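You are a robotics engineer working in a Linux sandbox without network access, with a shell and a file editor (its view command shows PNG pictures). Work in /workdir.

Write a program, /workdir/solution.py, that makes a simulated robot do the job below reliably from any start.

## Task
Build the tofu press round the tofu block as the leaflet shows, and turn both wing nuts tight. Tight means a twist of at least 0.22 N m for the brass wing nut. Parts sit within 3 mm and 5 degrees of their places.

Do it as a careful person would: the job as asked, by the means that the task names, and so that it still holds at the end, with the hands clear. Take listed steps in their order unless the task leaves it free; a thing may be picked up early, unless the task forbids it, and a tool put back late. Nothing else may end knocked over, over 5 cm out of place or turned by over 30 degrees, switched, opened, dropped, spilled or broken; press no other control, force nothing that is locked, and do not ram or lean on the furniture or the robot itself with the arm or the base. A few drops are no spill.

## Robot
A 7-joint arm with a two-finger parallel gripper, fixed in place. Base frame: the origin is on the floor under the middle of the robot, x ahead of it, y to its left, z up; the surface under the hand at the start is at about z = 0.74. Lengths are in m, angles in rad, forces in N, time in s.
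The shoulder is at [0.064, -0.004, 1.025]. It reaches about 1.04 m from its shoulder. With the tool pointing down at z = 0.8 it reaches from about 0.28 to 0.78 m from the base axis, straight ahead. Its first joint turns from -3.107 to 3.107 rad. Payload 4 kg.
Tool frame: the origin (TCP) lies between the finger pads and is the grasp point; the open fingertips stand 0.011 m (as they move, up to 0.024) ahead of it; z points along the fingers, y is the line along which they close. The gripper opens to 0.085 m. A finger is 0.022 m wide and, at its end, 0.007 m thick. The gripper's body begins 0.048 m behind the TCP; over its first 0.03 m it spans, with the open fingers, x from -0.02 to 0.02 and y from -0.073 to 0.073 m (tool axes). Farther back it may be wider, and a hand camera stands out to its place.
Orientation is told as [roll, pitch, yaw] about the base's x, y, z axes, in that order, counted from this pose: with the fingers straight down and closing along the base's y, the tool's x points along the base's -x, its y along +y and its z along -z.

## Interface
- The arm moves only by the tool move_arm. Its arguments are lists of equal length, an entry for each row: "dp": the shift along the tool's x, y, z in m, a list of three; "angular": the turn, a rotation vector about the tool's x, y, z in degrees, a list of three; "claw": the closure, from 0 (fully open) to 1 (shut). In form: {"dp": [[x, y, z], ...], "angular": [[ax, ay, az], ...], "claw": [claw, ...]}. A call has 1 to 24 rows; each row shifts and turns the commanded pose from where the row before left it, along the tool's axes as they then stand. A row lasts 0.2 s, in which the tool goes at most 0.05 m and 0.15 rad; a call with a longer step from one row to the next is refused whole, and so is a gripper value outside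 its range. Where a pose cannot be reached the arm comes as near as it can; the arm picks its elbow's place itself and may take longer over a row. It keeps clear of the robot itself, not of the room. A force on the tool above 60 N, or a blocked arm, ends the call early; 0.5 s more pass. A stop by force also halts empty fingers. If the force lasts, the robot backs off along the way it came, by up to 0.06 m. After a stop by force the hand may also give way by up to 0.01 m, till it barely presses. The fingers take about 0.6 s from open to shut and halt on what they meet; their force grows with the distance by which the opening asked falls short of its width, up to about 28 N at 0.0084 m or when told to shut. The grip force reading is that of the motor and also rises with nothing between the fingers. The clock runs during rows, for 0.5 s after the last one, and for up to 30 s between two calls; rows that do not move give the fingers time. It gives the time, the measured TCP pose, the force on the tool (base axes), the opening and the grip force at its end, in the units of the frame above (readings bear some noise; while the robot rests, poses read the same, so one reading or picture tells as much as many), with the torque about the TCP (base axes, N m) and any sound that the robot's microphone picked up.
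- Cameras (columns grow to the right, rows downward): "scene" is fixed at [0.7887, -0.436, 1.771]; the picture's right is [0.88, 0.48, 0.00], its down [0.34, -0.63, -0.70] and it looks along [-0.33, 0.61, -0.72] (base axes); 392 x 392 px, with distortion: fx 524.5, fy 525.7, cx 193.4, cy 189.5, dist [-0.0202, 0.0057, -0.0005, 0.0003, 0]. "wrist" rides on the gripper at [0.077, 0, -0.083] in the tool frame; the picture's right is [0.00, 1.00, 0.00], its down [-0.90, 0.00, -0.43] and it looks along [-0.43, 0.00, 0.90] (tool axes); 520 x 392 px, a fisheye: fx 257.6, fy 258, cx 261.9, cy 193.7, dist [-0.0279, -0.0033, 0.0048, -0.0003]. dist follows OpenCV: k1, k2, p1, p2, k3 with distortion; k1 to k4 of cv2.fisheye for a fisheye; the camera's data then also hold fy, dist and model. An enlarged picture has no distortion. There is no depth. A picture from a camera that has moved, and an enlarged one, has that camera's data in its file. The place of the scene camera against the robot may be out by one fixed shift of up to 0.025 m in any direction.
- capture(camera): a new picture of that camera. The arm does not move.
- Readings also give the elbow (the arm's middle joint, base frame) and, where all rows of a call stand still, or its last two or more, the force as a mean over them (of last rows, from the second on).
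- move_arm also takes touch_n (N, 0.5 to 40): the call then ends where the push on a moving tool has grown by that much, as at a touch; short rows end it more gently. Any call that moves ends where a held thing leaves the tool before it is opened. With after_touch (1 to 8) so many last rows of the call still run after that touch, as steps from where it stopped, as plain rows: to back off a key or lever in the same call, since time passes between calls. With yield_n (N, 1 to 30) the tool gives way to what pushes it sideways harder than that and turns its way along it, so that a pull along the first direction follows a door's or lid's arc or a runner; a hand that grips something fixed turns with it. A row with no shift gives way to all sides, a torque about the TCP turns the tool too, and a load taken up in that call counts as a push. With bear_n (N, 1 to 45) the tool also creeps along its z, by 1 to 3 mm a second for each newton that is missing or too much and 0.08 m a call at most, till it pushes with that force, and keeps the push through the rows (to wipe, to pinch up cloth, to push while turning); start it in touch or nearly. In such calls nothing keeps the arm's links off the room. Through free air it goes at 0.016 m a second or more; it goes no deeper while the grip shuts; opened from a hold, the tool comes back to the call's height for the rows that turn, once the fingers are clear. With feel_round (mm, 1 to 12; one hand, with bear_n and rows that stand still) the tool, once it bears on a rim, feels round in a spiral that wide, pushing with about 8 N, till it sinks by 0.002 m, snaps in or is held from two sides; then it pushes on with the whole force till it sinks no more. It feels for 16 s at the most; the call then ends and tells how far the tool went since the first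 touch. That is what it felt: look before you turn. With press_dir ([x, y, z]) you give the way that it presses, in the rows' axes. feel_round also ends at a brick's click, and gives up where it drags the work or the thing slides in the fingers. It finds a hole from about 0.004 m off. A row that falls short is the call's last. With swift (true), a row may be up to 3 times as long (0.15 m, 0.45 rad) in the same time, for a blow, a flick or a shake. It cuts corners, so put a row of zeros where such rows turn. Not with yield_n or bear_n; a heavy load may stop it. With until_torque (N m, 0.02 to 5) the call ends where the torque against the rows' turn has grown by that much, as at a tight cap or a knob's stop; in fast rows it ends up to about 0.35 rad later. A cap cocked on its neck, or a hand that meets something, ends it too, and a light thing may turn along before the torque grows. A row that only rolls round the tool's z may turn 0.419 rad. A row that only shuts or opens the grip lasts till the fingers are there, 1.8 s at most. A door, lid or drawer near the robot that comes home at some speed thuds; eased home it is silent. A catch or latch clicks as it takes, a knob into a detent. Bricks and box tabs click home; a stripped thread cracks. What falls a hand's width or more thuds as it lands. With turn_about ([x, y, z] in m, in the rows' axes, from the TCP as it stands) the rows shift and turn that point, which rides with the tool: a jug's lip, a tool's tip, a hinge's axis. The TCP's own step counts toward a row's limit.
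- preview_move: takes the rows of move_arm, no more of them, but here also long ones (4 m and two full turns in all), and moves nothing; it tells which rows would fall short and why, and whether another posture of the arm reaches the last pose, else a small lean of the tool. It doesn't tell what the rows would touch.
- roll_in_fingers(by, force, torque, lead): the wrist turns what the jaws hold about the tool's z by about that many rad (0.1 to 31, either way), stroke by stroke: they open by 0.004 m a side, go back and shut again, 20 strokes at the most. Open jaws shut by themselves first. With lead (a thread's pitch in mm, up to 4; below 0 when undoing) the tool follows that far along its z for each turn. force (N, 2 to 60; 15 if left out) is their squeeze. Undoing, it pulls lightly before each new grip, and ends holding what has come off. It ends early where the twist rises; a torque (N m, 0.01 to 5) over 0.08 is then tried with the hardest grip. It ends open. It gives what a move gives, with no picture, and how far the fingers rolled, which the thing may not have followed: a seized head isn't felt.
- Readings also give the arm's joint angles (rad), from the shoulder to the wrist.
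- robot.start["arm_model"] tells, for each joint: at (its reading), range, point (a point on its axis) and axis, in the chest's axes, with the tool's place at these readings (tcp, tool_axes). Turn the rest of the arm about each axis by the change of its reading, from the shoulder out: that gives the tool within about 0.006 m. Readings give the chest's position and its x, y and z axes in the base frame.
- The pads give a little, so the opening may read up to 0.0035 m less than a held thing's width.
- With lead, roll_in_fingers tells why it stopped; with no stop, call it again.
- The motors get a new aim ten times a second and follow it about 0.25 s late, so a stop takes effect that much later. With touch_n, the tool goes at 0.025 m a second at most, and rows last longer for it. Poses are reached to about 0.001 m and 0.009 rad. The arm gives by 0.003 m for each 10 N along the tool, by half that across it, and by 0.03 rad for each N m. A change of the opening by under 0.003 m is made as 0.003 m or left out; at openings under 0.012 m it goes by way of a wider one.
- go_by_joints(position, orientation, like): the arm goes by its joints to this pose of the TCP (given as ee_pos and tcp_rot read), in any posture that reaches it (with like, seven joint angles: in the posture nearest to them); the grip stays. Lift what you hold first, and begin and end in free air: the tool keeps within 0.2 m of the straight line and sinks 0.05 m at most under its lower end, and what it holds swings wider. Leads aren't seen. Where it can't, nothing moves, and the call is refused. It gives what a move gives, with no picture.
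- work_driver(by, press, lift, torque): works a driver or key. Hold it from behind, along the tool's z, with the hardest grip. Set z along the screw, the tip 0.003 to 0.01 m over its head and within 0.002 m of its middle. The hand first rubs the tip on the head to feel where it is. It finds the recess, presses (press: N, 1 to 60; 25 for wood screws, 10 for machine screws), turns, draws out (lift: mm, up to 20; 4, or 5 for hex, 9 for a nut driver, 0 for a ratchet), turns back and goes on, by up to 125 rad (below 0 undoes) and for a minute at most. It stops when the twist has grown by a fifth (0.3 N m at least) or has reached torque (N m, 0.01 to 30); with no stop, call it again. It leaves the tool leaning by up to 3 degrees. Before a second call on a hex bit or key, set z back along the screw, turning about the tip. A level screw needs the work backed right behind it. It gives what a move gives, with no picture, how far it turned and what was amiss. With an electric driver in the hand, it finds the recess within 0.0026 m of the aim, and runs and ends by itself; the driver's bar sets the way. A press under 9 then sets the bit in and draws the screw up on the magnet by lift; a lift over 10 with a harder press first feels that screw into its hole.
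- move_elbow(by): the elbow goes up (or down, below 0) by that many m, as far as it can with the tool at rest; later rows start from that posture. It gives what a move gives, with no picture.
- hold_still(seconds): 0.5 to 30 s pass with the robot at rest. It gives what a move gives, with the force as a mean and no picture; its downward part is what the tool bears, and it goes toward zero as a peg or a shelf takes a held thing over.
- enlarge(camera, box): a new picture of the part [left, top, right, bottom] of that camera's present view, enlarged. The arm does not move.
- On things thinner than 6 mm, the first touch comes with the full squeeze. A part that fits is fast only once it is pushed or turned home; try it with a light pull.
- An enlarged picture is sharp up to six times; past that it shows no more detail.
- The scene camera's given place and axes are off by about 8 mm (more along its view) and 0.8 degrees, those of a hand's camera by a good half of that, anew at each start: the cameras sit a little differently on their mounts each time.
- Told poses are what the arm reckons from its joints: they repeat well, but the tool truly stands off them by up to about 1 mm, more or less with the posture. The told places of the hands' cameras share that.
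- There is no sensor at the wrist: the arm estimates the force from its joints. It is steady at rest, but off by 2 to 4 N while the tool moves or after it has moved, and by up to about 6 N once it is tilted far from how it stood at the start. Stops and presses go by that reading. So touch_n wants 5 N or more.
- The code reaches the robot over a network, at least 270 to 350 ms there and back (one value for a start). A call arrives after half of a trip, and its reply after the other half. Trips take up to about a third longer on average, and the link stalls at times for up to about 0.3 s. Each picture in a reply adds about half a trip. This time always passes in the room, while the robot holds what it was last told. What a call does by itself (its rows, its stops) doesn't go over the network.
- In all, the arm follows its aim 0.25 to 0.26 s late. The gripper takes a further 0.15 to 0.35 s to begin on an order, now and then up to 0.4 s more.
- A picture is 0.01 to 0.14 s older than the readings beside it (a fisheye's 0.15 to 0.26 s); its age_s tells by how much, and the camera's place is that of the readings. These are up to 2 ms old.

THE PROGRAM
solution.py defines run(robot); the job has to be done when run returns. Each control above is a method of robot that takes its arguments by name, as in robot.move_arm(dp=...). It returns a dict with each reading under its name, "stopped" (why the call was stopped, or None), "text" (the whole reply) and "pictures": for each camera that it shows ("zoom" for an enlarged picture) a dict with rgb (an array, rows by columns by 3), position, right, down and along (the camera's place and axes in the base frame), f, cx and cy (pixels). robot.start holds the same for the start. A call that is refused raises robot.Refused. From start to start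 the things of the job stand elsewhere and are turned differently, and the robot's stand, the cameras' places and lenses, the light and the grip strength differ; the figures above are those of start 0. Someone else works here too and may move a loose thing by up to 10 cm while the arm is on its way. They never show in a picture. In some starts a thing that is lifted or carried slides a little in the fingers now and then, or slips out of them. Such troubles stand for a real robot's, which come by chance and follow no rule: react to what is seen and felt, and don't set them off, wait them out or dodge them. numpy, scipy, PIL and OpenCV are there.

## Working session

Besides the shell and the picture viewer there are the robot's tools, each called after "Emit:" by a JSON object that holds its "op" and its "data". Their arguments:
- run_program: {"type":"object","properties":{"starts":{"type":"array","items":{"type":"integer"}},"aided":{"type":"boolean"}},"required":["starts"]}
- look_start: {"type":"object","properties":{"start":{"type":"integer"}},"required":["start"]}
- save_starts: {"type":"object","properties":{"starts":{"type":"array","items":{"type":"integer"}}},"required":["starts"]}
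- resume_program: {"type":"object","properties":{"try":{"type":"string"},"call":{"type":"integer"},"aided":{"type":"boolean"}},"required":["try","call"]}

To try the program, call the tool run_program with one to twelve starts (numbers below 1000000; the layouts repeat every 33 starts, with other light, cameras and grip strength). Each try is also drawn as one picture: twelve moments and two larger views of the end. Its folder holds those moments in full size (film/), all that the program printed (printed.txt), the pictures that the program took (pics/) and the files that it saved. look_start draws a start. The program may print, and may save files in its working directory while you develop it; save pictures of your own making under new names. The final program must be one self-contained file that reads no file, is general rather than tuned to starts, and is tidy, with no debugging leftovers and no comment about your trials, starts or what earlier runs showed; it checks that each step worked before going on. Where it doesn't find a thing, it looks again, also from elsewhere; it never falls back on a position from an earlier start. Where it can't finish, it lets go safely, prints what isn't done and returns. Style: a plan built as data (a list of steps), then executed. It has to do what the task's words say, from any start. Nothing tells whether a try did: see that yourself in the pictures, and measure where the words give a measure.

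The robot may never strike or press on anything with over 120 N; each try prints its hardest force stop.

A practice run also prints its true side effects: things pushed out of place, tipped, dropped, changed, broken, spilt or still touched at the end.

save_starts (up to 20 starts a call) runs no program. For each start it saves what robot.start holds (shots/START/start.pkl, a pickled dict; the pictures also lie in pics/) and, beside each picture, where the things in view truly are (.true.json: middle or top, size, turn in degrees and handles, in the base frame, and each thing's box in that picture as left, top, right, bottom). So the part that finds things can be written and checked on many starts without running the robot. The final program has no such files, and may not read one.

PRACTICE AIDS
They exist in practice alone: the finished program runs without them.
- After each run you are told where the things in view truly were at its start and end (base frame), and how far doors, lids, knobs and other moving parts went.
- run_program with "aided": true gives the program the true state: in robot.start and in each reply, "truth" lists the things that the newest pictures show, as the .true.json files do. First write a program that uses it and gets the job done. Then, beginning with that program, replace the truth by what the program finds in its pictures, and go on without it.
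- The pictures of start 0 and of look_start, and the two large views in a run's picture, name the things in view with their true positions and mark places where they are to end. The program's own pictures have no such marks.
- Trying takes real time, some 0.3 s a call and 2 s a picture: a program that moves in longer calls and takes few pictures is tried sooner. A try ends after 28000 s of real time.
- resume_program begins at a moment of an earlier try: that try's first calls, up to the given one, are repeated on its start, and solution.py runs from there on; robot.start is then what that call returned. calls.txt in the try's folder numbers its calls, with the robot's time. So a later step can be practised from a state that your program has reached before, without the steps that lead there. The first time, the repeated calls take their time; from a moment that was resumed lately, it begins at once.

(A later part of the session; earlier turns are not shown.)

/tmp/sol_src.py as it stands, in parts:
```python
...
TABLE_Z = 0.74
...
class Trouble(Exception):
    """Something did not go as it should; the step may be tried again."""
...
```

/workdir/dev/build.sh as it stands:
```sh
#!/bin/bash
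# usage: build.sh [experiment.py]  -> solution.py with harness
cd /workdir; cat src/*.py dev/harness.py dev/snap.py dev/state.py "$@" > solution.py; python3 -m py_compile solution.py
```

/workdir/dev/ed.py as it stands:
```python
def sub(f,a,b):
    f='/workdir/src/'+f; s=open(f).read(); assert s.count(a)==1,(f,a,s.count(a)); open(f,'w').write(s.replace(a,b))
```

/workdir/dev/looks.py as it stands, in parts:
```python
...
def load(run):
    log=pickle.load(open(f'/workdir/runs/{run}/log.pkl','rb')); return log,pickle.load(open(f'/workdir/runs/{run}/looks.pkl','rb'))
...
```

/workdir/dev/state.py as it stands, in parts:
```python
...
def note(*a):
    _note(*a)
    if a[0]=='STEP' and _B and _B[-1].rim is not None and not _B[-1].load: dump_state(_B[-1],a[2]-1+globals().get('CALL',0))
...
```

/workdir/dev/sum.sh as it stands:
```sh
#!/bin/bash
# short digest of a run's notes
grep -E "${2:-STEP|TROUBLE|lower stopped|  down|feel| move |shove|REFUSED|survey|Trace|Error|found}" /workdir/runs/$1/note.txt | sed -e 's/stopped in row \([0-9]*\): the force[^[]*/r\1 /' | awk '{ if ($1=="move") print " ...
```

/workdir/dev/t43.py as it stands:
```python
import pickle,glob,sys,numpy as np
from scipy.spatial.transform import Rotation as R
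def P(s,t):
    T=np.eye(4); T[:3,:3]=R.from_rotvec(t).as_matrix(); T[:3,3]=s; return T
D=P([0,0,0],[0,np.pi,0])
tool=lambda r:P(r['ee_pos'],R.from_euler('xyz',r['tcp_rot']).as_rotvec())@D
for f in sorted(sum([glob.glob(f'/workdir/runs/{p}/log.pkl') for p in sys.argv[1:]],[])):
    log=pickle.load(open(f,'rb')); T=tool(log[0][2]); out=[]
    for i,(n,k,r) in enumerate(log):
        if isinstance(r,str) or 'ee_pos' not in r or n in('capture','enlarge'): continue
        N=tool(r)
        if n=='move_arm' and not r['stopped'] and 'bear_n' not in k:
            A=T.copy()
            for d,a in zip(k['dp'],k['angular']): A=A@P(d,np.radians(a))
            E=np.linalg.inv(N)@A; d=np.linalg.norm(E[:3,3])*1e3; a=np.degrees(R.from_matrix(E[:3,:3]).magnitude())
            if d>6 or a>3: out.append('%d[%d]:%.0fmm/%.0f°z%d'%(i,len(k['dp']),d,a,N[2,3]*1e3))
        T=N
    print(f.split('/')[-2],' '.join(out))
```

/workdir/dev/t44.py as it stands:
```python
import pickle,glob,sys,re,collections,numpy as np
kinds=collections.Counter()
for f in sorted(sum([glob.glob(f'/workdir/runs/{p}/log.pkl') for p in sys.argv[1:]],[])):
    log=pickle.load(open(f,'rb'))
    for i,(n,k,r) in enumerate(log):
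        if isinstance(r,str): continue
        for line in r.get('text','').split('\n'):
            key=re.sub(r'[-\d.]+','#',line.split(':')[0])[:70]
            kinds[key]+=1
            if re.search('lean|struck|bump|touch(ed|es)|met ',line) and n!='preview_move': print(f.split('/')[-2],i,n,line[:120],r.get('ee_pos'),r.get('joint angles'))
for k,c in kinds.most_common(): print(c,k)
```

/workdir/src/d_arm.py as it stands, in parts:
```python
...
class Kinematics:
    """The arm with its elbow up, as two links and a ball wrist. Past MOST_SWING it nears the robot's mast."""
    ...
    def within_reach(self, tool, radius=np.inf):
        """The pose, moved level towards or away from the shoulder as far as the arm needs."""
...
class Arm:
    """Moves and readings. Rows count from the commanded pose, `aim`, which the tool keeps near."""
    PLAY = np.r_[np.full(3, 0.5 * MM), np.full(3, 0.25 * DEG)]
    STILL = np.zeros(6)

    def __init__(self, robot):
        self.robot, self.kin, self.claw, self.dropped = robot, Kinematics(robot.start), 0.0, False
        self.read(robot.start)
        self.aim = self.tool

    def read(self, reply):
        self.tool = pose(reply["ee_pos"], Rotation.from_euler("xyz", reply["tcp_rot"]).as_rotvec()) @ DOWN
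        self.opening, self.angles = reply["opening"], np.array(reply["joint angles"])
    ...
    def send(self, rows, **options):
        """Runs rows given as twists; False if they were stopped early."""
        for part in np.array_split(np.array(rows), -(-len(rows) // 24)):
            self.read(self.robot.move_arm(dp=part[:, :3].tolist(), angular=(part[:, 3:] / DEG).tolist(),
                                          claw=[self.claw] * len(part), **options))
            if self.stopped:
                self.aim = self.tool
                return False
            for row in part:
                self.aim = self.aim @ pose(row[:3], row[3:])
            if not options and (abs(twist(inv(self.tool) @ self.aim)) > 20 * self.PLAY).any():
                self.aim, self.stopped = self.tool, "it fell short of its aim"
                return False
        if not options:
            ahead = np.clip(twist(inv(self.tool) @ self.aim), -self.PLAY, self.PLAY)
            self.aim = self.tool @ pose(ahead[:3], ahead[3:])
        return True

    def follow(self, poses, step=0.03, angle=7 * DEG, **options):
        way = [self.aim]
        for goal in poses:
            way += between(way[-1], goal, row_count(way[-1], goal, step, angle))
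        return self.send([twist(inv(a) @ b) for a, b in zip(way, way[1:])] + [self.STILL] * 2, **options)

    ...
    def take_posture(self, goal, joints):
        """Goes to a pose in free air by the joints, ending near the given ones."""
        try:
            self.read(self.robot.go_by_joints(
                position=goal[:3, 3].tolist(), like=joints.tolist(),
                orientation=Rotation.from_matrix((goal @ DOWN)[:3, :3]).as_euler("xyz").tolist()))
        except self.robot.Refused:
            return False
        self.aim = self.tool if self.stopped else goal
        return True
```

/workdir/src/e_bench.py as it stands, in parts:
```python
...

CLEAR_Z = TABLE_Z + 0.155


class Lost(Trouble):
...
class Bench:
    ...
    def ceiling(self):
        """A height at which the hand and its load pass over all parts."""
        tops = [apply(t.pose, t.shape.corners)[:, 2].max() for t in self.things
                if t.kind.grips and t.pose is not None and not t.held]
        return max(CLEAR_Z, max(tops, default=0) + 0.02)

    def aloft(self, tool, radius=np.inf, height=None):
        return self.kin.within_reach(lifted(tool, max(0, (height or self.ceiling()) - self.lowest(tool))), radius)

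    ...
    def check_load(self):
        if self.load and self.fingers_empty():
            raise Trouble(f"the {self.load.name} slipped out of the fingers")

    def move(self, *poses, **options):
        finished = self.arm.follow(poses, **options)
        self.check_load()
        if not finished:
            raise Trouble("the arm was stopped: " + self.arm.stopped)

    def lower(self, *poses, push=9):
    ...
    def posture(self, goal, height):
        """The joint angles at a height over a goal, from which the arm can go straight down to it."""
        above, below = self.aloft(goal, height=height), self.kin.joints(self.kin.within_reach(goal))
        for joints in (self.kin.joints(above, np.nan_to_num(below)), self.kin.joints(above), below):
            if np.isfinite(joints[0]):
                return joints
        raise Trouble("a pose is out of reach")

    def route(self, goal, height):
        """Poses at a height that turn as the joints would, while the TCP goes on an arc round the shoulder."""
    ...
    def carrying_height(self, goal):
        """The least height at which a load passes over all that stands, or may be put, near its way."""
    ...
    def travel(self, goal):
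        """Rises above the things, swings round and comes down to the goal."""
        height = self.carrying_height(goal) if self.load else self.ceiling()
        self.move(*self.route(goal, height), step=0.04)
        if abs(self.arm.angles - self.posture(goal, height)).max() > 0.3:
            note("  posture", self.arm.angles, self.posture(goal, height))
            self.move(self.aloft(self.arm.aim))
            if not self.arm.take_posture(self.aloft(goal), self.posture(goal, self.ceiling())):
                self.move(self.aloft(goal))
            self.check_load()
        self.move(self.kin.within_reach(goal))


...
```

```bash
cd /workdir; python3 - <<'E'
import json,glob,numpy as np
np.set_printoptions(precision=2,suppress=True,linewidth=160)
for s in range(33):
    fs=glob.glob(f'shots/{s}/**/*scene*.true.json',recursive=True)
    if not fs: print(s,'none'); continue
    d=json.load(open(fs[0]))
    th=d if isinstance(d,list) else d.get('things',d)
    if s==0: print(str(th)[:600])
    for t in th:
        if 'leaf' in t['name'] or 'stand' in t['name']:
            m=t.get('middle',t.get('top')); print(s,t['name'],np.array(m),round(float(np.hypot(m[0]-0.064,m[1])),2),t.get('size'))
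E
```

```text
[{'name': 'steel press bed', 'centre': [0.298, 0.41, 0.805], 'size': [0.21, 0.124, 0.131], 'yaw': 103.0, 'tilt': 0, 'foot_top_z': [0.74, 0.871], 'box': [140, 137, 206, 226]}, {'name': 'slatted drain board', 'centre': [0.442, 0.564, 0.747], 'size': [0.092, 0.052, 0.014], 'yaw': 142.0, 'tilt': 0, 'foot_top_z': [0.74, 0.754], 'box': [231, 162, 262, 190]}, {'name': 'firm tofu block', 'centre': [0.446, 0.239, 0.765], 'size': [0.088, 0.052, 0.04], 'yaw': -48.0, 'tilt': 0, 'foot_top_z': [0.745, 0.785], 'box': [177, 233, 206, 274]}, {'name': 'long side board', 'centre': [0.262, 0.696, 0.78], 'size': [Traceback (most recent call last):
  File "<stdin>", line 11, in <module>
TypeError: 'NoneType' object is not subscriptable
```

```bash
cd /workdir; python3 - <<'E'
import json,glob,numpy as np
np.set_printoptions(precision=2,suppress=True,linewidth=160)
out=[]
for s in range(33):
    fs=glob.glob(f'shots/{s}/**/*scene*.true.json',recursive=True)
    d=json.load(open(fs[0]))
    th=d if isinstance(d,list) else d.get('things',d)
    for t in th:
        if 'leaf' in t['name']:
            m=t['centre']; out.append((s,round(float(np.hypot(m[0]-0.064,m[1])),2),t['foot_top_z'][1]))
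print(out)
E
```

```text
[(2, 0.73, 1.005), (3, 0.76, 1.005)]
```

```bash
cd /workdir/dev; python3 - <<'E'
from ed import sub
sub('d_arm.py','''    """Moves and readings. Rows count from the commanded pose, `aim`, which the tool keeps near."""''',
'''    """Moves and readings. Rows count from the commanded pose, `aim`, which the tool keeps near.

    While the arm is `astray` its posture may be an awkward one, from which rows cannot be trusted to arrive.
    """''')
sub('d_arm.py','''        self.robot, self.kin, self.claw, self.dropped = robot, Kinematics(robot.start), 0.0, False
''','''        self.robot, self.kin, self.claw = robot, Kinematics(robot.start), 0.0
        self.dropped, self.astray = False, True
''')
sub('d_arm.py','''                self.aim, self.stopped = self.tool, "it fell short of its aim"
''','''                self.aim, self.stopped, self.astray = self.tool, "it fell short of its aim", True
''')
sub('d_arm.py','''        """Goes to a pose in free air by the joints, ending near the given ones."""
        try:''','''        """Goes to a pose in free air by the joints, ending near the given ones."""
        self.astray = False
        try:''')
sub('e_bench.py','''        self.move(*self.route(goal, height), step=0.04)
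        if abs(self.arm.angles - self.posture(goal, height)).max() > 0.3:
''','''        if not self.arm.astray:
            self.move(*self.route(goal, height), step=0.04)
        if self.arm.astray or abs(self.arm.angles - self.posture(goal, height)).max() > 0.3:
''')
E
cd /workdir; grep -n "def take_posture" -A 14 src/d_arm.py; grep -n "def travel" -A 16 src/e_bench.py; grep -h "REFUSED" runs/04[0-6]*/note.txt | cut -c1-250 | sort | uniq -c | sort -rn | head; grep -h "blocked" runs/0[34]*/note.txt | cut -c1-200 | sort | uniq -c | sort -rn | head
```

```text
156:    def take_posture(self, goal, joints):
157-        """Goes to a pose in free air by the joints, ending near the given ones."""
158-        self.astray = False
159-        try:
160-            self.read(self.robot.go_by_joints(
161-                position=goal[:3, 3].tolist(), like=joints.tolist(),
162-                orientation=Rotation.from_matrix((goal @ DOWN)[:3, :3]).as_euler("xyz").tolist()))
163-        except self.robot.Refused:
164-            return False
165-        self.aim = self.tool if self.stopped else goal
166-        return True
153:    def travel(self, goal):
154-        """Rises above the things, swings round and comes down to the goal."""
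155-        height = self.carrying_height(goal) if self.load else self.ceiling()
156-        if not self.arm.astray:
157-            self.move(*self.route(goal, height), step=0.04)
158-        if self.arm.astray or abs(self.arm.angles - self.posture(goal, height)).max() > 0.3:
159-            note("  posture", self.arm.angles, self.posture(goal, height))
160-            self.move(self.aloft(self.arm.aim))
161-            if not self.arm.take_posture(self.aloft(goal), self.posture(goal, self.ceiling())):
162-                self.move(self.aloft(goal))
163-            self.check_load()
164-        self.move(self.kin.within_reach(goal))
165-
166-
167-CLEAR, SURE, ABSENT = 1.45, 1.2, 0.45
168-
169-
      1 TROUBLE the arm was stopped: stopped in row 9: the arm was blocked (arm near the robot's body); the commanded pose is now the measured one 19
      1 TROUBLE the arm was stopped: stopped in row 4: the arm was blocked (arm near the robot's body); the commanded pose is now the measured one 6
      1 TROUBLE the arm was stopped: stopped in row 3: the arm was blocked (arm near the robot's body); the commanded pose is now the measured one 10
      1 TROUBLE the arm was stopped: stopped in row 2: the arm was blocked (arm near the robot's body); the commanded pose is now the measured one 8
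      1 TROUBLE the arm was stopped: stopped in row 2: the arm was blocked (arm near the robot's body); the commanded pose is now the measured one 4
      1 TROUBLE the arm was stopped: stopped in row 1: the arm was blocked (arm near the robot's body); the commanded pose is now the measured one 4
```

```bash
cd /workdir/dev; python3 - <<'E'
from ed import sub
sub('e_bench.py','''    def travel(self, goal):
        """Rises above the things, swings round and comes down to the goal."""
        height = self.carrying_height(goal) if self.load else self.ceiling()
        if not self.arm.astray:
            self.move(*self.route(goal, height), step=0.04)
        if self.arm.astray or abs(self.arm.angles - self.posture(goal, height)).max() > 0.3:
            note("  posture", self.arm.angles, self.posture(goal, height))
            self.move(self.aloft(self.arm.aim))
            if not self.arm.take_posture(self.aloft(goal), self.posture(goal, self.ceiling())):
                self.move(self.aloft(goal))
            self.check_load()
        self.move(self.kin.within_reach(goal))
''','''    def swing(self, goal, height):
        """Goes by the joints to a height over a goal, and ends with the elbow up."""
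        note("  posture", self.arm.angles, self.posture(goal, height))
        self.move(self.aloft(self.arm.aim, height=height))
        if not self.arm.take_posture(self.aloft(goal, height=height), self.posture(goal, height)):
            self.move(self.aloft(goal, height=height))
        self.check_move()

    def travel(self, goal):
        """Rises above the things, swings round and comes down to the goal."""
        if self.arm.astray:
            self.swing(goal, self.ceiling() + JOINT_SAG)
        else:
            height = self.carrying_height(goal) if self.load else self.ceiling()
            self.move(*self.route(goal, height), step=0.04)
            if abs(self.arm.angles - self.posture(goal, height)).max() > 0.3:
                self.swing(goal, self.ceiling())
        self.move(self.kin.within_reach(goal))
''')
sub('e_bench.py','''    def move(self, *poses, **options):
        finished = self.arm.follow(poses, **options)
        self.check_load()
        if not finished:
            raise Trouble("the arm was stopped: " + self.arm.stopped)
''','''    def check_move(self):
        self.check_load()
        if self.arm.stopped:
            raise Trouble("the arm was stopped: " + self.arm.stopped)

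    def move(self, *poses, **options):
        self.arm.follow(poses, **options)
        self.check_move()
''')
sub('e_bench.py','''CLEAR_Z = TABLE_Z + 0.155
''','''CLEAR_Z = TABLE_Z + 0.155
JOINT_SAG = 0.05
''')
sub('d_arm.py','''            if self.stopped:
                self.aim = self.tool
                return False
''','''            if self.stopped:
                self.aim = self.tool
                self.astray |= "robot's body" in self.stopped
                return False
''')
E
cd /workdir; python3 - <<'E'
import pickle,glob,numpy as np,collections
c=collections.Counter()
for f in sorted(glob.glob('runs/046_*/log.pkl'))[:4]:
    log=pickle.load(open(f,'rb'))
    for n,k,r in log:
        if n=='go_by_joints': c[str(r['stopped']) if isinstance(r,dict) else r[:80]]+=1
    del log
print(c)
E
dev/build.sh
```

```text
Counter({'None': 189})
```

Emit:
{"op": "run_program", "data": {"starts": [31,25,6,22,2,3,4,7], "aided": true}}

```text
start 31: the program ran to its end; ended at 2085 s after 1036 calls; force stops 0; side effects: none; picture: runs/047_start31/film.png
truly, at the start (base frame, m): steel press bed middle [0.604, 0.273, 0.805], turned -174.0 degrees; slatted drain board middle [0.583, 0.072, 0.747], turned 12.0 degrees; firm tofu block middle [0.406, -0.04, 0.765], turned -90.0 degrees; long side board middle [0.549, 0.439, 0.78], turned -97.0 degrees; long side board middle [0.599, 0.433, 0.78], turned -97.0 degrees; short end board middle [0.45, 0.451, 0.776], turned -97.0 degrees; short end board middle [0.5, 0.445, 0.776], turned -97.0 degrees; press lid middle [0.538, -0.117, 0.755], turned -63.0 degrees; dark cross bar middle [0.66, -0.101, 0.747], turned -87.0 degrees; brass wing nut middle [0.353, 0.206, 0.749], turned -38.0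 degrees; brass wing nut middle [0.364, 0.375, 0.749], turned -176.0 degrees; blue tofu dish middle [0.406, -0.04, 0.745], turned -87.0 degrees
truly, at the end (base frame, m): steel press bed middle [0.604, 0.272, 0.805], turned -174.0 degrees; long side board middle [0.608, 0.237, 0.788], turned -174.0 degrees; long side board middle [0.601, 0.308, 0.788], turned -174.0 degrees; short end board middle [0.551, 0.267, 0.792], turned -84.0 degrees; short end board middle [0.658, 0.279, 0.792], turned 96.0 degrees; press lid middle [0.604, 0.272, 0.828], turned 6.0 degrees; dark cross bar middle [0.604, 0.272, 0.851], turned 6.0 degrees; brass wing nut middle [0.692, 0.281, 0.87], turned 94.0 degrees; brass wing nut middle [0.517, 0.264, 0.87], turned 90.0 degrees; board rack middle [0.524, 0.442, 0.749], turned -97.0 degrees; leaflet middle [0.86, 0.169, 0.873], turned -90.0 degrees
While fitting the lid: the lid slipped out of the fingers.
A wing nut is down on the bar with a twist of 0.48 N m.
While fitting the second wing nut: the wing nut is not where it was.
A wing nut is down on the bar with a twist of 0.62 N m.
The press is built and both wing nuts are tight.

start 25: the program ran to its end; ended at 2005 s after 957 calls; force stops 0; side effects: none; picture: runs/047_start25/film.png
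truly, at the start (base frame, m): steel press bed middle [0.565, 0.185, 0.805], turned 90.0 degrees; slatted drain board middle [0.348, 0.083, 0.747], turned 169.0 degrees; firm tofu block middle [0.326, -0.107, 0.765], turned -104.0 degrees; long side board middle [0.487, 0.447, 0.78], turned -98.0 degrees; long side board middle [0.537, 0.44, 0.78], turned -98.0 degrees; short end board middle [0.388, 0.461, 0.776], turned -98.0 degrees; short end board middle [0.437, 0.454, 0.776], turned -98.0 degrees; press lid middle [0.645, -0.173, 0.755], turned -165.0 degrees; dark cross bar middle [0.515, -0.049, 0.747], turned -103.0 degrees; brass wing nut middle [0.416, 0.154, 0.749], turned 150.0 degrees; brass wing nut middle [0.279, 0.349, 0.749], turned 112.0 degrees; blue tofu dish middle [0.326, -0.107, 0.745], turned -101.0 degrees
truly, at the end (base frame, m): steel press bed middle [0.565, 0.186, 0.805], turned 90.0 degrees; long side board middle [0.529, 0.185, 0.788], turned -89.0 degrees; long side board middle [0.601, 0.186, 0.788], turned -89.0 degrees; short end board middle [0.565, 0.24, 0.792], turned -180.0 degrees; short end board middle [0.565, 0.131, 0.792], turned -180.0 degrees; press lid middle [0.566, 0.186, 0.828], turned -90.0 degrees; dark cross bar middle [0.565, 0.186, 0.851], turned -90.0 degrees; brass wing nut middle [0.566, 0.098, 0.87], turned 64.0 degrees; brass wing nut middle [0.564, 0.274, 0.87], turned -93.0 degrees; leaflet middle [0.777, 0.156, 0.873], turned -84.0 degrees; board rack middle [0.462, 0.451, 0.749], turned -98.0 degrees; blue tofu dish middle [0.326, -0.107, 0.745], turned -101.0 degrees
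While fitting the drain board: the drain board slipped out of the fingers.
While fitting the tofu: the tofu slipped out of the fingers.
A wing nut is down on the bar with a twist of 0.51 N m.
A wing nut is down on the bar with a twist of 0.53 N m.
The press is built and both wing nuts are tight.

start 6: the program ran to its end; ended at 2194 s after 1027 calls; force stops 0; side effects: none; picture: runs/047_start6/film.png
truly, at the start (base frame, m): steel press bed middle [0.473, 0.082, 0.805], turned -84.0 degrees; slatted drain board middle [0.639, 0.156, 0.747], turned 147.0 degrees; firm tofu block middle [0.408, -0.16, 0.765], turned -117.0 degrees; long side board middle [0.562, 0.329, 0.78], turned -99.0 degrees; long side board middle [0.612, 0.321, 0.78], turned -99.0 degrees; short end board middle [0.464, 0.345, 0.776], turned -99.0 degrees; short end board middle [0.513, 0.337, 0.776], turned -99.0 degrees; press lid middle [0.49, -0.417, 0.755], turned -92.0 degrees; dark cross bar middle [0.666, -0.321, 0.747], turned 146.0 degrees; brass wing nut middle [0.332, 0.092, 0.749], turned 101.0 degrees; brass wing nut middle [0.318, 0.329, 0.749], turned -97.0 degrees; blue tofu dish middle [0.408, -0.16, 0.745], turned -114.0 degrees
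truly, at the end (base frame, m): steel press bed middle [0.473, 0.082, 0.805], turned -84.0 degrees; firm tofu block middle [0.475, 0.081, 0.792], turned -85.0 degrees; long side board middle [0.509, 0.085, 0.788], turned -84.0 degrees; long side board middle [0.437, 0.078, 0.788], turned -84.0 degrees; short end board middle [0.479, 0.027, 0.792], turned -174.0 degrees; short end board middle [0.468, 0.135, 0.792], turned -174.0 degrees; press lid middle [0.473, 0.08, 0.828], turned 96.0 degrees; dark cross bar middle [0.474, 0.081, 0.851], turned -84.0 degrees; brass wing nut middle [0.465, 0.169, 0.87], turned 96.0 degrees; brass wing nut middle [0.482, -0.006, 0.87], turned 63.0 degrees; board rack middle [0.538, 0.333, 0.749], turned -99.0 degrees; blue tofu dish middle [0.408, -0.16, 0.745], turned -114.0 degrees
While fitting the tofu: the tofu slipped out of the fingers.
While fitting the first wing nut: the wing nut is not between the fingers.
While fitting the first wing nut: the wing nut slipped out of the fingers.
A wing nut is down on the bar with a twist of 0.69 N m.
A wing nut is down on the bar with a twist of 0.71 N m.
The press is built and both wing nuts are tight.

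start 22: the program ran to its end; ended at 1950 s after 929 calls; force stops 0; side effects: none; picture: runs/047_start22/film.png
truly, at the start (base frame, m): steel press bed middle [0.331, 0.431, 0.805], turned 135.0 degrees; slatted drain board middle [0.585, 0.184, 0.747], turned -29.0 degrees; firm tofu block middle [0.391, 0.171, 0.765], turned -42.0 degrees; long side board middle [0.126, 0.547, 0.78], turned -27.0 degrees; long side board middle [0.149, 0.591, 0.78], turned -27.0 degrees; short end board middle [0.08, 0.458, 0.776], turned -27.0 degrees; short end board middle [0.103, 0.502, 0.776], turned -27.0 degrees; press lid middle [0.791, 0.208, 0.755], turned 111.0 degrees; dark cross bar middle [0.559, 0.372, 0.747], turned -43.0 degrees; brass wing nut middle [0.171, 0.349, 0.749], turned 151.0 degrees; brass wing nut middle [0.271, 0.25, 0.749], turned 133.0 degrees; board rack middle [0.115, 0.525, 0.749], turned -27.0 degrees
truly, at the end (base frame, m): steel press bed middle [0.331, 0.431, 0.805], turned 135.0 degrees; long side board middle [0.306, 0.405, 0.788], turned -45.0 degrees; long side board middle [0.356, 0.456, 0.788], turned -45.0 degrees; short end board middle [0.293, 0.469, 0.792], turned 45.0 degrees; short end board middle [0.369, 0.392, 0.792], turned 45.0 degrees; press lid middle [0.33, 0.431, 0.828], turned -45.0 degrees; dark cross bar middle [0.33, 0.432, 0.851], turned 135.0 degrees; brass wing nut middle [0.269, 0.493, 0.87], turned 140.0 degrees; brass wing nut middle [0.393, 0.369, 0.87], turned 106.0 degrees; board rack middle [0.115, 0.524, 0.749], turned -27.0 degrees; blue tofu dish middle [0.391, 0.171, 0.745], turned -39.0 degrees; leaflet middle [0.667, 0.576, 0.873], turned -41.0 degrees
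A wing nut is down on the bar with a twist of 0.60 N m.
A wing nut is down on the bar with a twist of 0.56 N m.
The press is built and both wing nuts are tight.

start 2: the program ran to its end; ended at 1732 s after 876 calls; force stops 0; side effects: none; picture: runs/047_start2/film.png
truly, at the start (base frame, m): steel press bed middle [0.417, 0.099, 0.805], turned 116.0 degrees; slatted drain board middle [0.601, 0.104, 0.747], turned -107.0 degrees; firm tofu block middle [0.411, -0.133, 0.765], turned -120.0 degrees; long side board middle [0.57, 0.385, 0.78], turned -124.0 degrees; long side board middle [0.612, 0.357, 0.78], turned -124.0 degrees; short end board middle [0.487, 0.441, 0.776], turned -124.0 degrees; short end board middle [0.529, 0.413, 0.776], turned -124.0 degrees; press lid middle [0.357, -0.296, 0.755], turned -29.0 degrees; dark cross bar middle [0.591, -0.147, 0.747], turned 80.0 degrees; brass wing nut middle [0.348, 0.27, 0.749], turned -104.0 degrees; brass wing nut middle [0.301, 0.436, 0.749], turned 60.0 degrees; blue tofu dish middle [0.411, -0.133, 0.745], turned -117.0 degrees; leaflet middle [0.794, 0.058, 0.873], turned -91.0 degrees; board rack middle [0.549, 0.399, 0.749], turned -124.0 degrees
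truly, at the end (base frame, m): steel press bed middle [0.417, 0.099, 0.805], turned 116.0 degrees; long side board middle [0.449, 0.115, 0.788], turned 116.0 degrees; long side board middle [0.385, 0.083, 0.788], turned 116.0 degrees; short end board middle [0.44, 0.05, 0.792], turned -154.0 degrees; short end board middle [0.394, 0.148, 0.792], turned -154.0 degrees; press lid middle [0.417, 0.098, 0.828], turned -64.0 degrees; dark cross bar middle [0.417, 0.1, 0.851], turned 116.0 degrees; brass wing nut middle [0.378, 0.178, 0.87], turned 75.0 degrees; brass wing nut middle [0.455, 0.02, 0.87], turned 55.0 degrees; board rack middle [0.549, 0.4, 0.749], turned -124.0 degrees; blue tofu dish middle [0.412, -0.133, 0.745], turned -117.0 degrees
A wing nut is down on the bar with a twist of 0.60 N m.
A wing nut is down on the bar with a twist of 0.49 N m.
The press is built and both wing nuts are tight.

start 3: the program ran to its end; ended at 2106 s after 1063 calls; force stops 0; side effects: none; picture: runs/047_start3/film.png
truly, at the start (base frame, m): steel press bed middle [0.446, 0.227, 0.805], turned -2.0 degrees; slatted drain board middle [0.477, -0.12, 0.747], turned -148.0 degrees; firm tofu block middle [0.46, 0.048, 0.765], turned -95.0 degrees; long side board middle [0.534, 0.419, 0.78], turned -77.0 degrees; long side board middle [0.583, 0.43, 0.78], turned -77.0 degrees; short end board middle [0.437, 0.398, 0.776], turned -77.0 degrees; short end board middle [0.485, 0.408, 0.776], turned -77.0 degrees; press lid middle [0.742, -0.002, 0.755], turned -108.0 degrees; dark cross bar middle [0.618, 0.15, 0.747], turned 88.0 degrees; brass wing nut middle [0.32, 0.121, 0.749], turned -44.0 degrees; brass wing nut middle [0.372,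 0.366, 0.749], turned 79.0 degrees; blue tofu dish middle [0.46, 0.048, 0.745], turned -92.0 degrees; board rack middle [0.51, 0.414, 0.749], turned -77.0 degrees; leaflet middle [0.759, 0.309, 0.873], turned -90.0 degrees
truly, at the end (base frame, m): steel press bed middle [0.446, 0.227, 0.805], turned -2.0 degrees; firm tofu block middle [0.447, 0.227, 0.792], turned 178.0 degrees; long side board middle [0.447, 0.263, 0.788], turned 179.0 degrees; long side board middle [0.445, 0.191, 0.788], turned 179.0 degrees; short end board middle [0.5, 0.225, 0.792], turned -91.0 degrees; short end board middle [0.392, 0.228, 0.792], turned -91.0 degrees; press lid middle [0.446, 0.227, 0.828], turned -2.0 degrees; dark cross bar middle [0.447, 0.227, 0.851], turned 178.0 degrees; brass wing nut middle [0.358, 0.229, 0.87], turned -93.0 degrees; brass wing nut middle [0.534, 0.224, 0.87], turned -90.0 degrees; blue tofu dish middle [0.46, 0.048, 0.745], turned -92.0 degrees; board rack middle [0.509, 0.416, 0.749], turned -78.0 degrees
While fitting the tofu: the tofu slipped out of the fingers.
While fitting the lid: the lid slipped out of the fingers.
While fitting the first wing nut: the wing nut slipped out of the fingers.
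While fitting the first wing nut: the wing nut is not where it was.
A wing nut is down on the bar with a twist of 0.45 N m.
A wing nut is down on the bar with a twist of 0.55 N m.
The press is built and both wing nuts are tight.

start 4: the program ran to its end; ended at 2411 s after 1103 calls; force stops 0; side effects: none; picture: runs/047_start4/film.png
truly, at the start (base frame, m): steel press bed middle [0.466, 0.148, 0.805], turned -102.0 degrees; slatted drain board middle [0.32, 0.054, 0.747], turned 180.0 degrees; firm tofu block middle [0.299, -0.092, 0.765], turned -99.0 degrees; long side board middle [0.508, 0.377, 0.78], turned -107.0 degrees; long side board middle [0.556, 0.362, 0.78], turned -107.0 degrees; short end board middle [0.412, 0.406, 0.776], turned -107.0 degrees; short end board middle [0.46, 0.391, 0.776], turned -107.0 degrees; press lid middle [0.464, -0.095, 0.755], turned -100.0 degrees; dark cross bar middle [0.595, -0.139, 0.747], turned -98.0 degrees; brass wing nut middle [0.429, 0.598, 0.749], turned 68.0 degrees; brass wing nut middle [0.283, 0.145, 0.749], turned 0.0 degrees; board rack middle [0.484, 0.384, 0.749], turned -107.0 degrees
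truly, at the end (base frame, m): steel press bed middle [0.466, 0.148, 0.805], turned -102.0 degrees; firm tofu block middle [0.466, 0.149, 0.792], turned 78.0 degrees; long side board middle [0.431, 0.156, 0.788], turned -102.0 degrees; long side board middle [0.501, 0.141, 0.788], turned -102.0 degrees; short end board middle [0.477, 0.201, 0.792], turned 168.0 degrees; short end board middle [0.455, 0.096, 0.792], turned 168.0 degrees; press lid middle [0.465, 0.148, 0.828], turned 78.0 degrees; dark cross bar middle [0.465, 0.149, 0.851], turned 78.0 degrees; brass wing nut middle [0.447, 0.062, 0.87], turned -95.0 degrees; brass wing nut middle [0.484, 0.234, 0.87], turned -95.0 degrees; board rack middle [0.484, 0.384, 0.749], turned -107.0 degrees; leaflet middle [0.764, 0.261, 0.873], turned -79.0 degrees; blue tofu dish middle [0.299, -0.092, 0.745], turned -96.0 degrees
While fitting the drain board: the drain board is not where it was.
While fitting the tofu: the tofu slipped out of the fingers.
While fitting the tofu: the tofu slipped out of the fingers.
A wing nut is down on the bar with a twist of 0.40 N m.
While fitting the second wing nut: the wing nut slipped out of the fingers.
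While fitting the second wing nut: the wing nut slipped out of the fingers.
A wing nut is down on the bar with a twist of 0.34 N m.
The press is built and both wing nuts are tight.

start 7: the program ran to its end; ended at 2307 s after 1104 calls; force stops 0; side effects: none; picture: runs/047_start7/film.png
truly, at the start (base frame, m): steel press bed middle [0.556, 0.208, 0.805], turned 140.0 degrees; slatted drain board middle [0.75, -0.112, 0.747], turned -73.0 degrees; firm tofu block middle [0.462, -0.091, 0.765], turned -108.0 degrees; long side board middle [0.654, 0.456, 0.78], turned -79.0 degrees; long side board middle [0.703, 0.465, 0.78], turned -79.0 degrees; short end board middle [0.555, 0.437, 0.776], turned -79.0 degrees; short end board middle [0.604, 0.446, 0.776], turned -79.0 degrees; press lid middle [0.661, -0.234, 0.755], turned 90.0 degrees; dark cross bar middle [0.732, 0.216, 0.747], turned 90.0 degrees; brass wing nut middle [0.583, 0.045, 0.749], turned 35.0 degrees; brass wing nut middle [0.452, 0.556, 0.749], turned 165.0 degrees
truly, at the end (base frame, m): steel press bed middle [0.556, 0.208, 0.805], turned 140.0 degrees; firm tofu block middle [0.556, 0.208, 0.792], turned 140.0 degrees; long side board middle [0.532, 0.181, 0.788], turned -40.0 degrees; long side board middle [0.578, 0.236, 0.788], turned 140.0 degrees; short end board middle [0.513, 0.243, 0.792], turned 51.0 degrees; short end board middle [0.597, 0.174, 0.792], turned -130.0 degrees; press lid middle [0.556, 0.209, 0.828], turned 141.0 degrees; dark cross bar middle [0.556, 0.209, 0.851], turned -40.0 degrees; brass wing nut middle [0.488, 0.264, 0.87], turned 80.0 degrees; brass wing nut middle [0.624, 0.152, 0.87], turned 79.0 degrees;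 blue tofu dish middle [0.462, -0.091, 0.745], turned -105.0 degrees; board rack middle [0.635, 0.454, 0.749], turned -82.0 degrees; leaflet middle [0.889, 0.225, 0.873], turned -87.0 degrees
While fitting the tofu: the tofu is not where it was.
While fitting the tofu: the tofu sits badly in the fingers.
A wing nut is down on the bar with a twist of 0.65 N m.
A wing nut is down on the bar with a twist of 0.54 N m.
The press is built and both wing nuts are tight.
```

```bash
cd /workdir; ls runs | tail -9; grep -n "astray" src/*.py; for s in 31 25 6 22 2 3 4 7; do echo "== $s"; grep -E "TROUBLE|REFUSED|Trace|shove" runs/047_start$s/note.txt | cut -c1-150; done; python3 dev/t44.py 'runs/047_*' 2>&1 | tail -12; python3 dev/t43.py 'runs/047_*' 2>&1 | tail -12
```

```text
046_start67
047_start2
047_start22
047_start25
047_start3
047_start31
047_start4
047_start6
047_start7
src/d_arm.py:101:    While the arm is `astray` its posture may be an awkward one, from which rows cannot be trusted to arrive.
src/d_arm.py:108:        self.dropped, self.astray = False, True
src/d_arm.py:127:                self.astray |= "robot's body" in self.stopped
src/d_arm.py:132:                self.aim, self.stopped, self.astray = self.tool, "it fell short of its aim", True
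src/d_arm.py:159:        self.astray = False
src/e_bench.py:167:        if self.arm.astray:
== 31
TROUBLE the lid slipped out of the fingers 371
TROUBLE the wing nut is not where it was 785
== 25
TROUBLE the drain board slipped out of the fingers 88
TROUBLE the tofu slipped out of the fingers 151
== 6
TROUBLE the tofu slipped out of the fingers 118
TROUBLE the wing nut is not between the fingers 522
TROUBLE the wing nut slipped out of the fingers 566
== 22
== 2
== 3
TROUBLE the tofu slipped out of the fingers 117
TROUBLE the lid slipped out of the fingers 388
TROUBLE the wing nut slipped out of the fingers 581
TROUBLE the wing nut is not where it was 636
== 4
TROUBLE the drain board is not where it was 66
TROUBLE the tofu slipped out of the fingers 190
TROUBLE the tofu slipped out of the fingers 226
TROUBLE the wing nut slipped out of the fingers 838
TROUBLE the wing nut slipped out of the fingers 876
== 7
TROUBLE the tofu is not where it was 110
TROUBLE the tofu sits badly in the fingers 204
```

```bash
cd /workdir; dev/sum.sh 047_start7 "STEP|TROUBLE|lower stopped|  down|feel| move |shove|grip|measure|at entry|bed " 170 | head -90
```

```text
STEP finding all parts 1
    cand press bed False 1.24 0.54 [550.12, 211.38, 740.28, 0.21, -0.33, 141.23]
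    cand press bed False 1.25 0.55 [550.13, 211.39, 740.27, 0.22, -0.34, 141.23]
    cand press bed False 1.25 0.55 [550.13, 211.38, 740.27, 0.21, -0.34, 141.23]
    cand press bed False 1.25 0.55 [550.13, 211.41, 740.27, 0.2, -0.35, 141.22]
STEP fitting the drain board 49
 move drain board True 0.48
  measure #2 drain board 0.86 [0.58, 1.14, 0.88, -0.3, 0.81, 0.66]
  grip drain board 51.7 None [-0.64, -0.27, 1.09]
  measure #3 drain board 0.9 [0.43, -0.46, -0.09, 0.12, -0.86, 0.15]
  measure #4 drain board 0.96 [0.01, -0.03, -0.0, -0.0, 0.01, -0.06]
  bed #5 [-0.3, -0.26, 0.47, -0.03, 0.15, -0.02] 0.96 [-0.06, -0.01, 0.02, 0.0, -0.02, 0.0] 0.96
  bed #6 [-0.0, -0.07, 0.03, -0.01, -0.0, 0.04] 0.95 [0.07, 0.01, -0.05, 0.01, -0.04, -0.02] 0.88
  at entry [-0.53, -0.12, 12.6, -0.03, 0.12, -0.2] 3.5 end 1.0
  bed #7 [0.04, 0.26, -0.03, 0.01, -0.0, 0.04] 0.87 [-0.0, 0.05, -0.01, 0.01, 0.01, 0.1] 1.06
  down 0.0 [0.31, 0.43, 3.66, -0.11, 0.13, -0.17] [0.25, 0.66, 0.0]
  confirm press bed 0.82 [0.12, -0.02, -0.33, 0.06, -0.05, -0.09]
STEP fitting the tofu 97
 move tofu True 0.21 9.0
  measure #9 tofu 0.98 [-0.58, -0.78, -0.26, 0.03, -0.11, 0.11]
  grip tofu 47.5 None [0.08, -0.3, 0.21]
  measure #10 tofu 0.48 [0.15, -0.33, -1.67, -0.06, 0.22, -0.19]
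TROUBLE the tofu is not where it was 110
STEP fitting the tofu 171
 move tofu True 0.21 9.0
  measure #13 tofu 0.67 [-3.77, -2.08, -3.45, -0.59, 3.14, 0.81]
 move tofu True 4.18 4.0
  measure #14 tofu 0.78 [0.0, 0.0, -0.01, -0.01, -0.01, 0.02]
  grip tofu 46.4 None [0.59, -0.07, 0.23]
  measure #15 tofu 0.99 [2.57, -0.61, 3.84, 0.31, -3.02, 0.03]
  measure #16 tofu 0.98 [0.04, -0.13, -0.0, 0.11, 0.02, 0.4]
  bed #17 [-0.07, -0.17, 0.28, -0.06, 0.05, 0.05] 0.98 [-0.0, -0.03, -0.03, 0.02, 0.01, 0.12] 0.99
  bed #18 [-0.02, -0.04, 0.1, -0.01, 0.0, 0.0] 0.97 [0.11, 0.04, 0.07, 0.1, 0.05, 0.0] 0.99
TROUBLE the tofu sits badly in the fingers 204
  confirm press bed 0.81 [0.18, 0.18, -0.57, 0.0, -0.08, 0.0]
STEP fitting the tofu 265
 move tofu True 0.16 9.0
  measure #21 tofu 0.62 [-0.02, -0.13, -0.02, 0.06, -0.01, 0.05]
  grip tofu 46.8 None [-0.36, -0.66, 2.04]
  measure #22 tofu 0.92 [-0.39, -0.58, -0.48, 0.29, 0.17, 0.12]
  measure #23 tofu 0.97 [0.03, 0.03, -0.01, 0.02, -0.02, 0.01]
  bed #24 [-0.2, -0.24, 0.58, 0.0, 0.08, -0.05] 0.98 [0.13, 0.03, 0.06, 0.03, 0.05, -0.01] 0.96
  bed #25 [-0.04, 0.24, 0.01, -0.01, -0.0, 0.02] 0.97 [0.06, 0.09, 0.02, 0.06, -0.08, -0.12] 0.97
  at entry [0.13, 0.7, 7.72, 0.11, -0.09, -0.09] 0.7 end 0.0
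  bed #26 [0.04, -0.2, -0.09, -0.0, 0.0, 0.02] 0.97 [0.0, 0.02, -0.0, 0.03, -0.02, -0.0] 1.09
  down 0.0 [0.49, -0.52, 0.5, 0.13, -0.11, -0.11] [-0.51, -0.61, -1.37]
  confirm press bed 0.84 [0.06, 0.17, -0.2, -0.0, -0.03, -0.01]
STEP fitting the first long board 316
 move long board True 6.69
  measure #28 long board 0.92 [-0.09, -0.15, -0.0, 0.18, 0.01, -0.0]
  grip long board 12.1 None [1.11, 0.77, -0.29]
  measure #29 long board 1.0 [-0.91, 0.51, 0.06, 0.04, -0.17, 0.02]
  measure #30 long board 1.0 [-0.0, -0.04, -0.0, 0.01, 0.0, 0.05]
  bed #31 [-0.13, -0.36, 0.29, 0.01, 0.01, 0.02] 0.97 [0.0, -0.02, 0.0, -0.01, 0.0, 0.02] 0.99
  bed #32 [0.2, 0.29, -0.24, -0.0, 0.0, -0.01] 0.97 [-0.02, 0.01, -0.0, -0.0, 0.01, 0.02] 1.0
  at entry [0.75, -0.55, 16.53, 0.04, 0.12, -0.07] 7.5 end 1.0
  bed #33 [-0.05, -0.15, 0.03, 0.0, -0.0, -0.01] 0.98 [-0.02, -0.02, 0.01, 0.0, -0.01, 0.01] 1.12
  down 0.0 [0.16, -0.18, 7.02, 0.04, 0.12, -0.05] [1.03, -0.61, -0.1]
  confirm press bed 0.85 [-0.05, 0.25, -0.23, 0.08, -0.09, -0.02]
STEP fitting the second long board 364
 move long board False 9.32
  measure #35 long board 0.89 [-0.19, 10.73, -0.09, 0.03, 0.03, 12.77]
 move long board False 14.4
  measure #36 long board 0.9 [0.33, -0.65, 0.04, -0.48, -0.07, 0.04]
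  grip long board 12.1 None [0.45, 1.12, -1.17]
  measure #37 long board 1.0 [-1.24, -0.03, 0.11, -0.3, 0.26, -0.07]
  measure #38 long board 1.0 [0.0, 0.07, -0.02, 0.05, 0.01, -0.05]
  measure #39 long board 1.0 [-0.0, 0.06, -0.01, 0.07, 0.0, -0.02]
  measure #40 long board 0.97 [-0.77, 0.14, -0.26, -0.06, 0.12, 0.18]
 move long board True 0.24
  measure #41 long board 0.96 [0.43, 0.04, 0.08, 0.05, 0.01, 0.05]
  grip long board 12.1 None [-0.16, -0.46, 0.48]
  measure #42 long board 1.0 [0.64, -0.35, -0.62, 0.15, -0.31, 0.01]
  measure #43 long board 0.99 [0.03, -0.01, -0.02, -0.04, -0.0, 0.01]
  bed #44 [0.09, -0.2, 0.16, -0.08, 0.1, 0.01] 0.98 [0.0, -0.04, -0.0, -0.02, 0.0, 0.02] 1.0
  bed #45 [-0.08, 0.24, 0.17, 0.0, -0.01, 0.04] 0.96 [-0.04, -0.09, -0.0, -0.05, 0.53, 0.01] 1.0
  at entry [-0.62, 0.07, 16.1, -0.14, 0.14, 0.03] 7.5 end 1.0
  bed #46 [-0.21, -0.19, -0.22, -0.0, -0.0, 0.03] 0.88 [0.01, -0.01, -0.01, -0.02, -0.02, -0.02] 1.1
  down 0.0 [-0.28, -0.13, 7.41, -0.16, 0.11, -0.01] [1.18, -0.15, -0.74]
  confirm press bed 0.86 [0.27, 0.38, -0.03, 0.13, -0.05, -0.1]
STEP fitting the first short board 453
 move short board True 0.61
  measure #48 short board 0.98 [4.18, -7.09, 0.01, -0.0, -0.04, -2.52]
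 move short board True 0.64
  measure #49 short board 1.0 [-0.35, -0.2, -0.04, 0.03, 0.08, -0.01]
  grip short board 12.1 None [-0.08, 1.21, -1.01]
  measure #50 short board 1.0 [-0.28, 0.45, -0.28, -0.24, 0.05, 0.12]
  measure #51 short board 1.0 [-0.16, 0.03, 0.2, 0.14, 0.41, -0.06]
  bed #52 [-0.11, 0.31, 0.09, -0.13, 0.07, 0.1] 0.89 [-0.03, -0.05, -0.04, 0.01, -0.01, 0.03] 0.94
  bed #53 [0.1, 0.06, -0.06, -0.0, -0.01, 0.29] 0.76 [-0.01, 0.04, -0.01, -0.01, -0.0, -0.01] 0.98
```

```bash
cd /workdir; python3 - <<'E'
import pickle,numpy as np
np.set_printoptions(precision=4,suppress=True,linewidth=160)
log=pickle.load(open('runs/047_start7/log.pkl','rb'))
last={}
for i,(n,k,r) in enumerate(log[:480]):
    if not isinstance(r,dict) or not r.get('truth'): continue
    for t in r['truth']:
        if t['name'] in('board rack',) or 'board' in t['name'] and 'drain' not in t['name']:
            key=(t['name'],tuple(np.round(t['centre'],3)),t['yaw'],t['tilt'])
            if key not in last and t['centre'][1]>0.38:
                last[key]=i; print(i,n,key,np.round(r['ee_pos'],3))
E
ls runs/047_start7/ov | head -40
```

```text
0 start ('long side board', (np.float64(0.654), np.float64(0.456), np.float64(0.78)), -79.0, 0) [0.348 0.142 1.153]
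0 start ('long side board', (np.float64(0.703), np.float64(0.465), np.float64(0.78)), -79.0, 0) [0.348 0.142 1.153]
0 start ('short end board', (np.float64(0.555), np.float64(0.437), np.float64(0.776)), -79.0, 0) [0.348 0.142 1.153]
0 start ('short end board', (np.float64(0.604), np.float64(0.446), np.float64(0.776)), -79.0, 0) [0.348 0.142 1.153]
24 move_arm ('board rack', (np.float64(0.629), np.float64(0.451), np.float64(0.749)), -79.0, 0) [0.565 0.235 0.94 ]
326 move_arm ('long side board', (np.float64(0.655), np.float64(0.456), np.float64(0.78)), -79.0, 5) [0.652 0.447 0.822]
326 move_arm ('long side board', (np.float64(0.706), np.float64(0.465), np.float64(0.78)), -79.0, 0) [0.652 0.447 0.822]
326 move_arm ('short end board', (np.float64(0.559), np.float64(0.438), np.float64(0.776)), -79.0, 1) [0.652 0.447 0.822]
326 move_arm ('short end board', (np.float64(0.608), np.float64(0.447), np.float64(0.776)), -79.0, 1) [0.652 0.447 0.822]
326 move_arm ('board rack', (np.float64(0.632), np.float64(0.452), np.float64(0.749)), -79.0, 0) [0.652 0.447 0.822]
327 move_arm ('long side board', (np.float64(0.647), np.float64(0.451), np.float64(0.86)), -79.0, 5) [0.645 0.442 0.902]
327 move_arm ('short end board', (np.float64(0.558), np.float64(0.438), np.float64(0.776)), -79.0, 0) [0.645 0.442 0.902]
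327 move_arm ('short end board', (np.float64(0.608), np.float64(0.447), np.float64(0.776)), -79.0, 0) [0.645 0.442 0.902]
382 move_arm ('long side board', (np.float64(0.707), np.float64(0.465), np.float64(0.78)), -82.0, 5) [0.707 0.454 0.8  ]
382 move_arm ('short end board', (np.float64(0.562), np.float64(0.443), np.float64(0.776)), -82.0, 1) [0.707 0.454 0.8  ]
382 move_arm ('short end board', (np.float64(0.611), np.float64(0.45), np.float64(0.776)), -82.0, 1) [0.707 0.454 0.8  ]
382 move_arm ('board rack', (np.float64(0.635), np.float64(0.454), np.float64(0.749)), -82.0, 0) [0.707 0.454 0.8  ]
383 move_arm ('long side board', (np.float64(0.705), np.float64(0.465), np.float64(0.86)), -82.0, 5) [0.704 0.454 0.88 ]
383 move_arm ('short end board', (np.float64(0.561), np.float64(0.442), np.float64(0.776)), -82.0, 0) [0.704 0.454 0.88 ]
383 move_arm ('short end board', (np.float64(0.611), np.float64(0.45), np.float64(0.776)), -82.0, 0) [0.704 0.454 0.88 ]
387 move_arm ('long side board', (np.float64(0.495), np.float64(0.401), np.float64(0.956)), 78.0, 28) [0.491 0.404 0.978]
388 move_arm ('long side board', (np.float64(0.46), np.float64(0.41), np.float64(0.929)), 150.0, 0) [0.451 0.415 0.949]
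390 go_by_joints ('long side board', (np.float64(0.46), np.float64(0.41), np.float64(0.93)), 150.0, 0) [0.45  0.416 0.949]
391 move_arm ('long side board', (np.float64(0.46), np.float64(0.41), np.float64(0.804)), 150.0, 0) [0.451 0.415 0.824]
394 move_arm ('long side board', (np.float64(0.46), np.float64(0.41), np.float64(0.782)), 150.0, 0) [0.451 0.416 0.802]
397 move_arm ('long side board', (np.float64(0.461), np.float64(0.41), np.float64(0.775)), 150.0, 0) [0.451 0.416 0.795]
398 move_arm ('long side board', (np.float64(0.461), np.float64(0.41), np.float64(0.774)), 150.0, 0) [0.451 0.416 0.795]
414 move_arm ('long side board', (np.float64(0.461), np.float64(0.41), np.float64(0.854)), 150.0, 0) [0.468 0.406 0.897]
001_0.jpg
001_1.jpg
001_2.jpg
001_3.jpg
001_4.jpg
001_5.jpg
002_0.jpg
003_0.jpg
003_1.jpg
004_0.jpg
004_1.jpg
005_0.jpg
005_1.jpg
006_0.jpg
006_1.jpg
007_0.jpg
007_1.jpg
008_0.jpg
008_1.jpg
008_2.jpg
008_3.jpg
009_0.jpg
010_0.jpg
010_1.jpg
011_0.jpg
011_1.jpg
011_2.jpg
011_3.jpg
011_4.jpg
012_0.jpg
012_1.jpg
012_2.jpg
012_3.jpg
012_4.jpg
013_0.jpg
013_1.jpg
014_0.jpg
014_1.jpg
015_0.jpg
015_1.jpgTraceback (most recent call last):
  File "<stdin>", line 11, in <module>
KeyError: 'ee_pos'
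```

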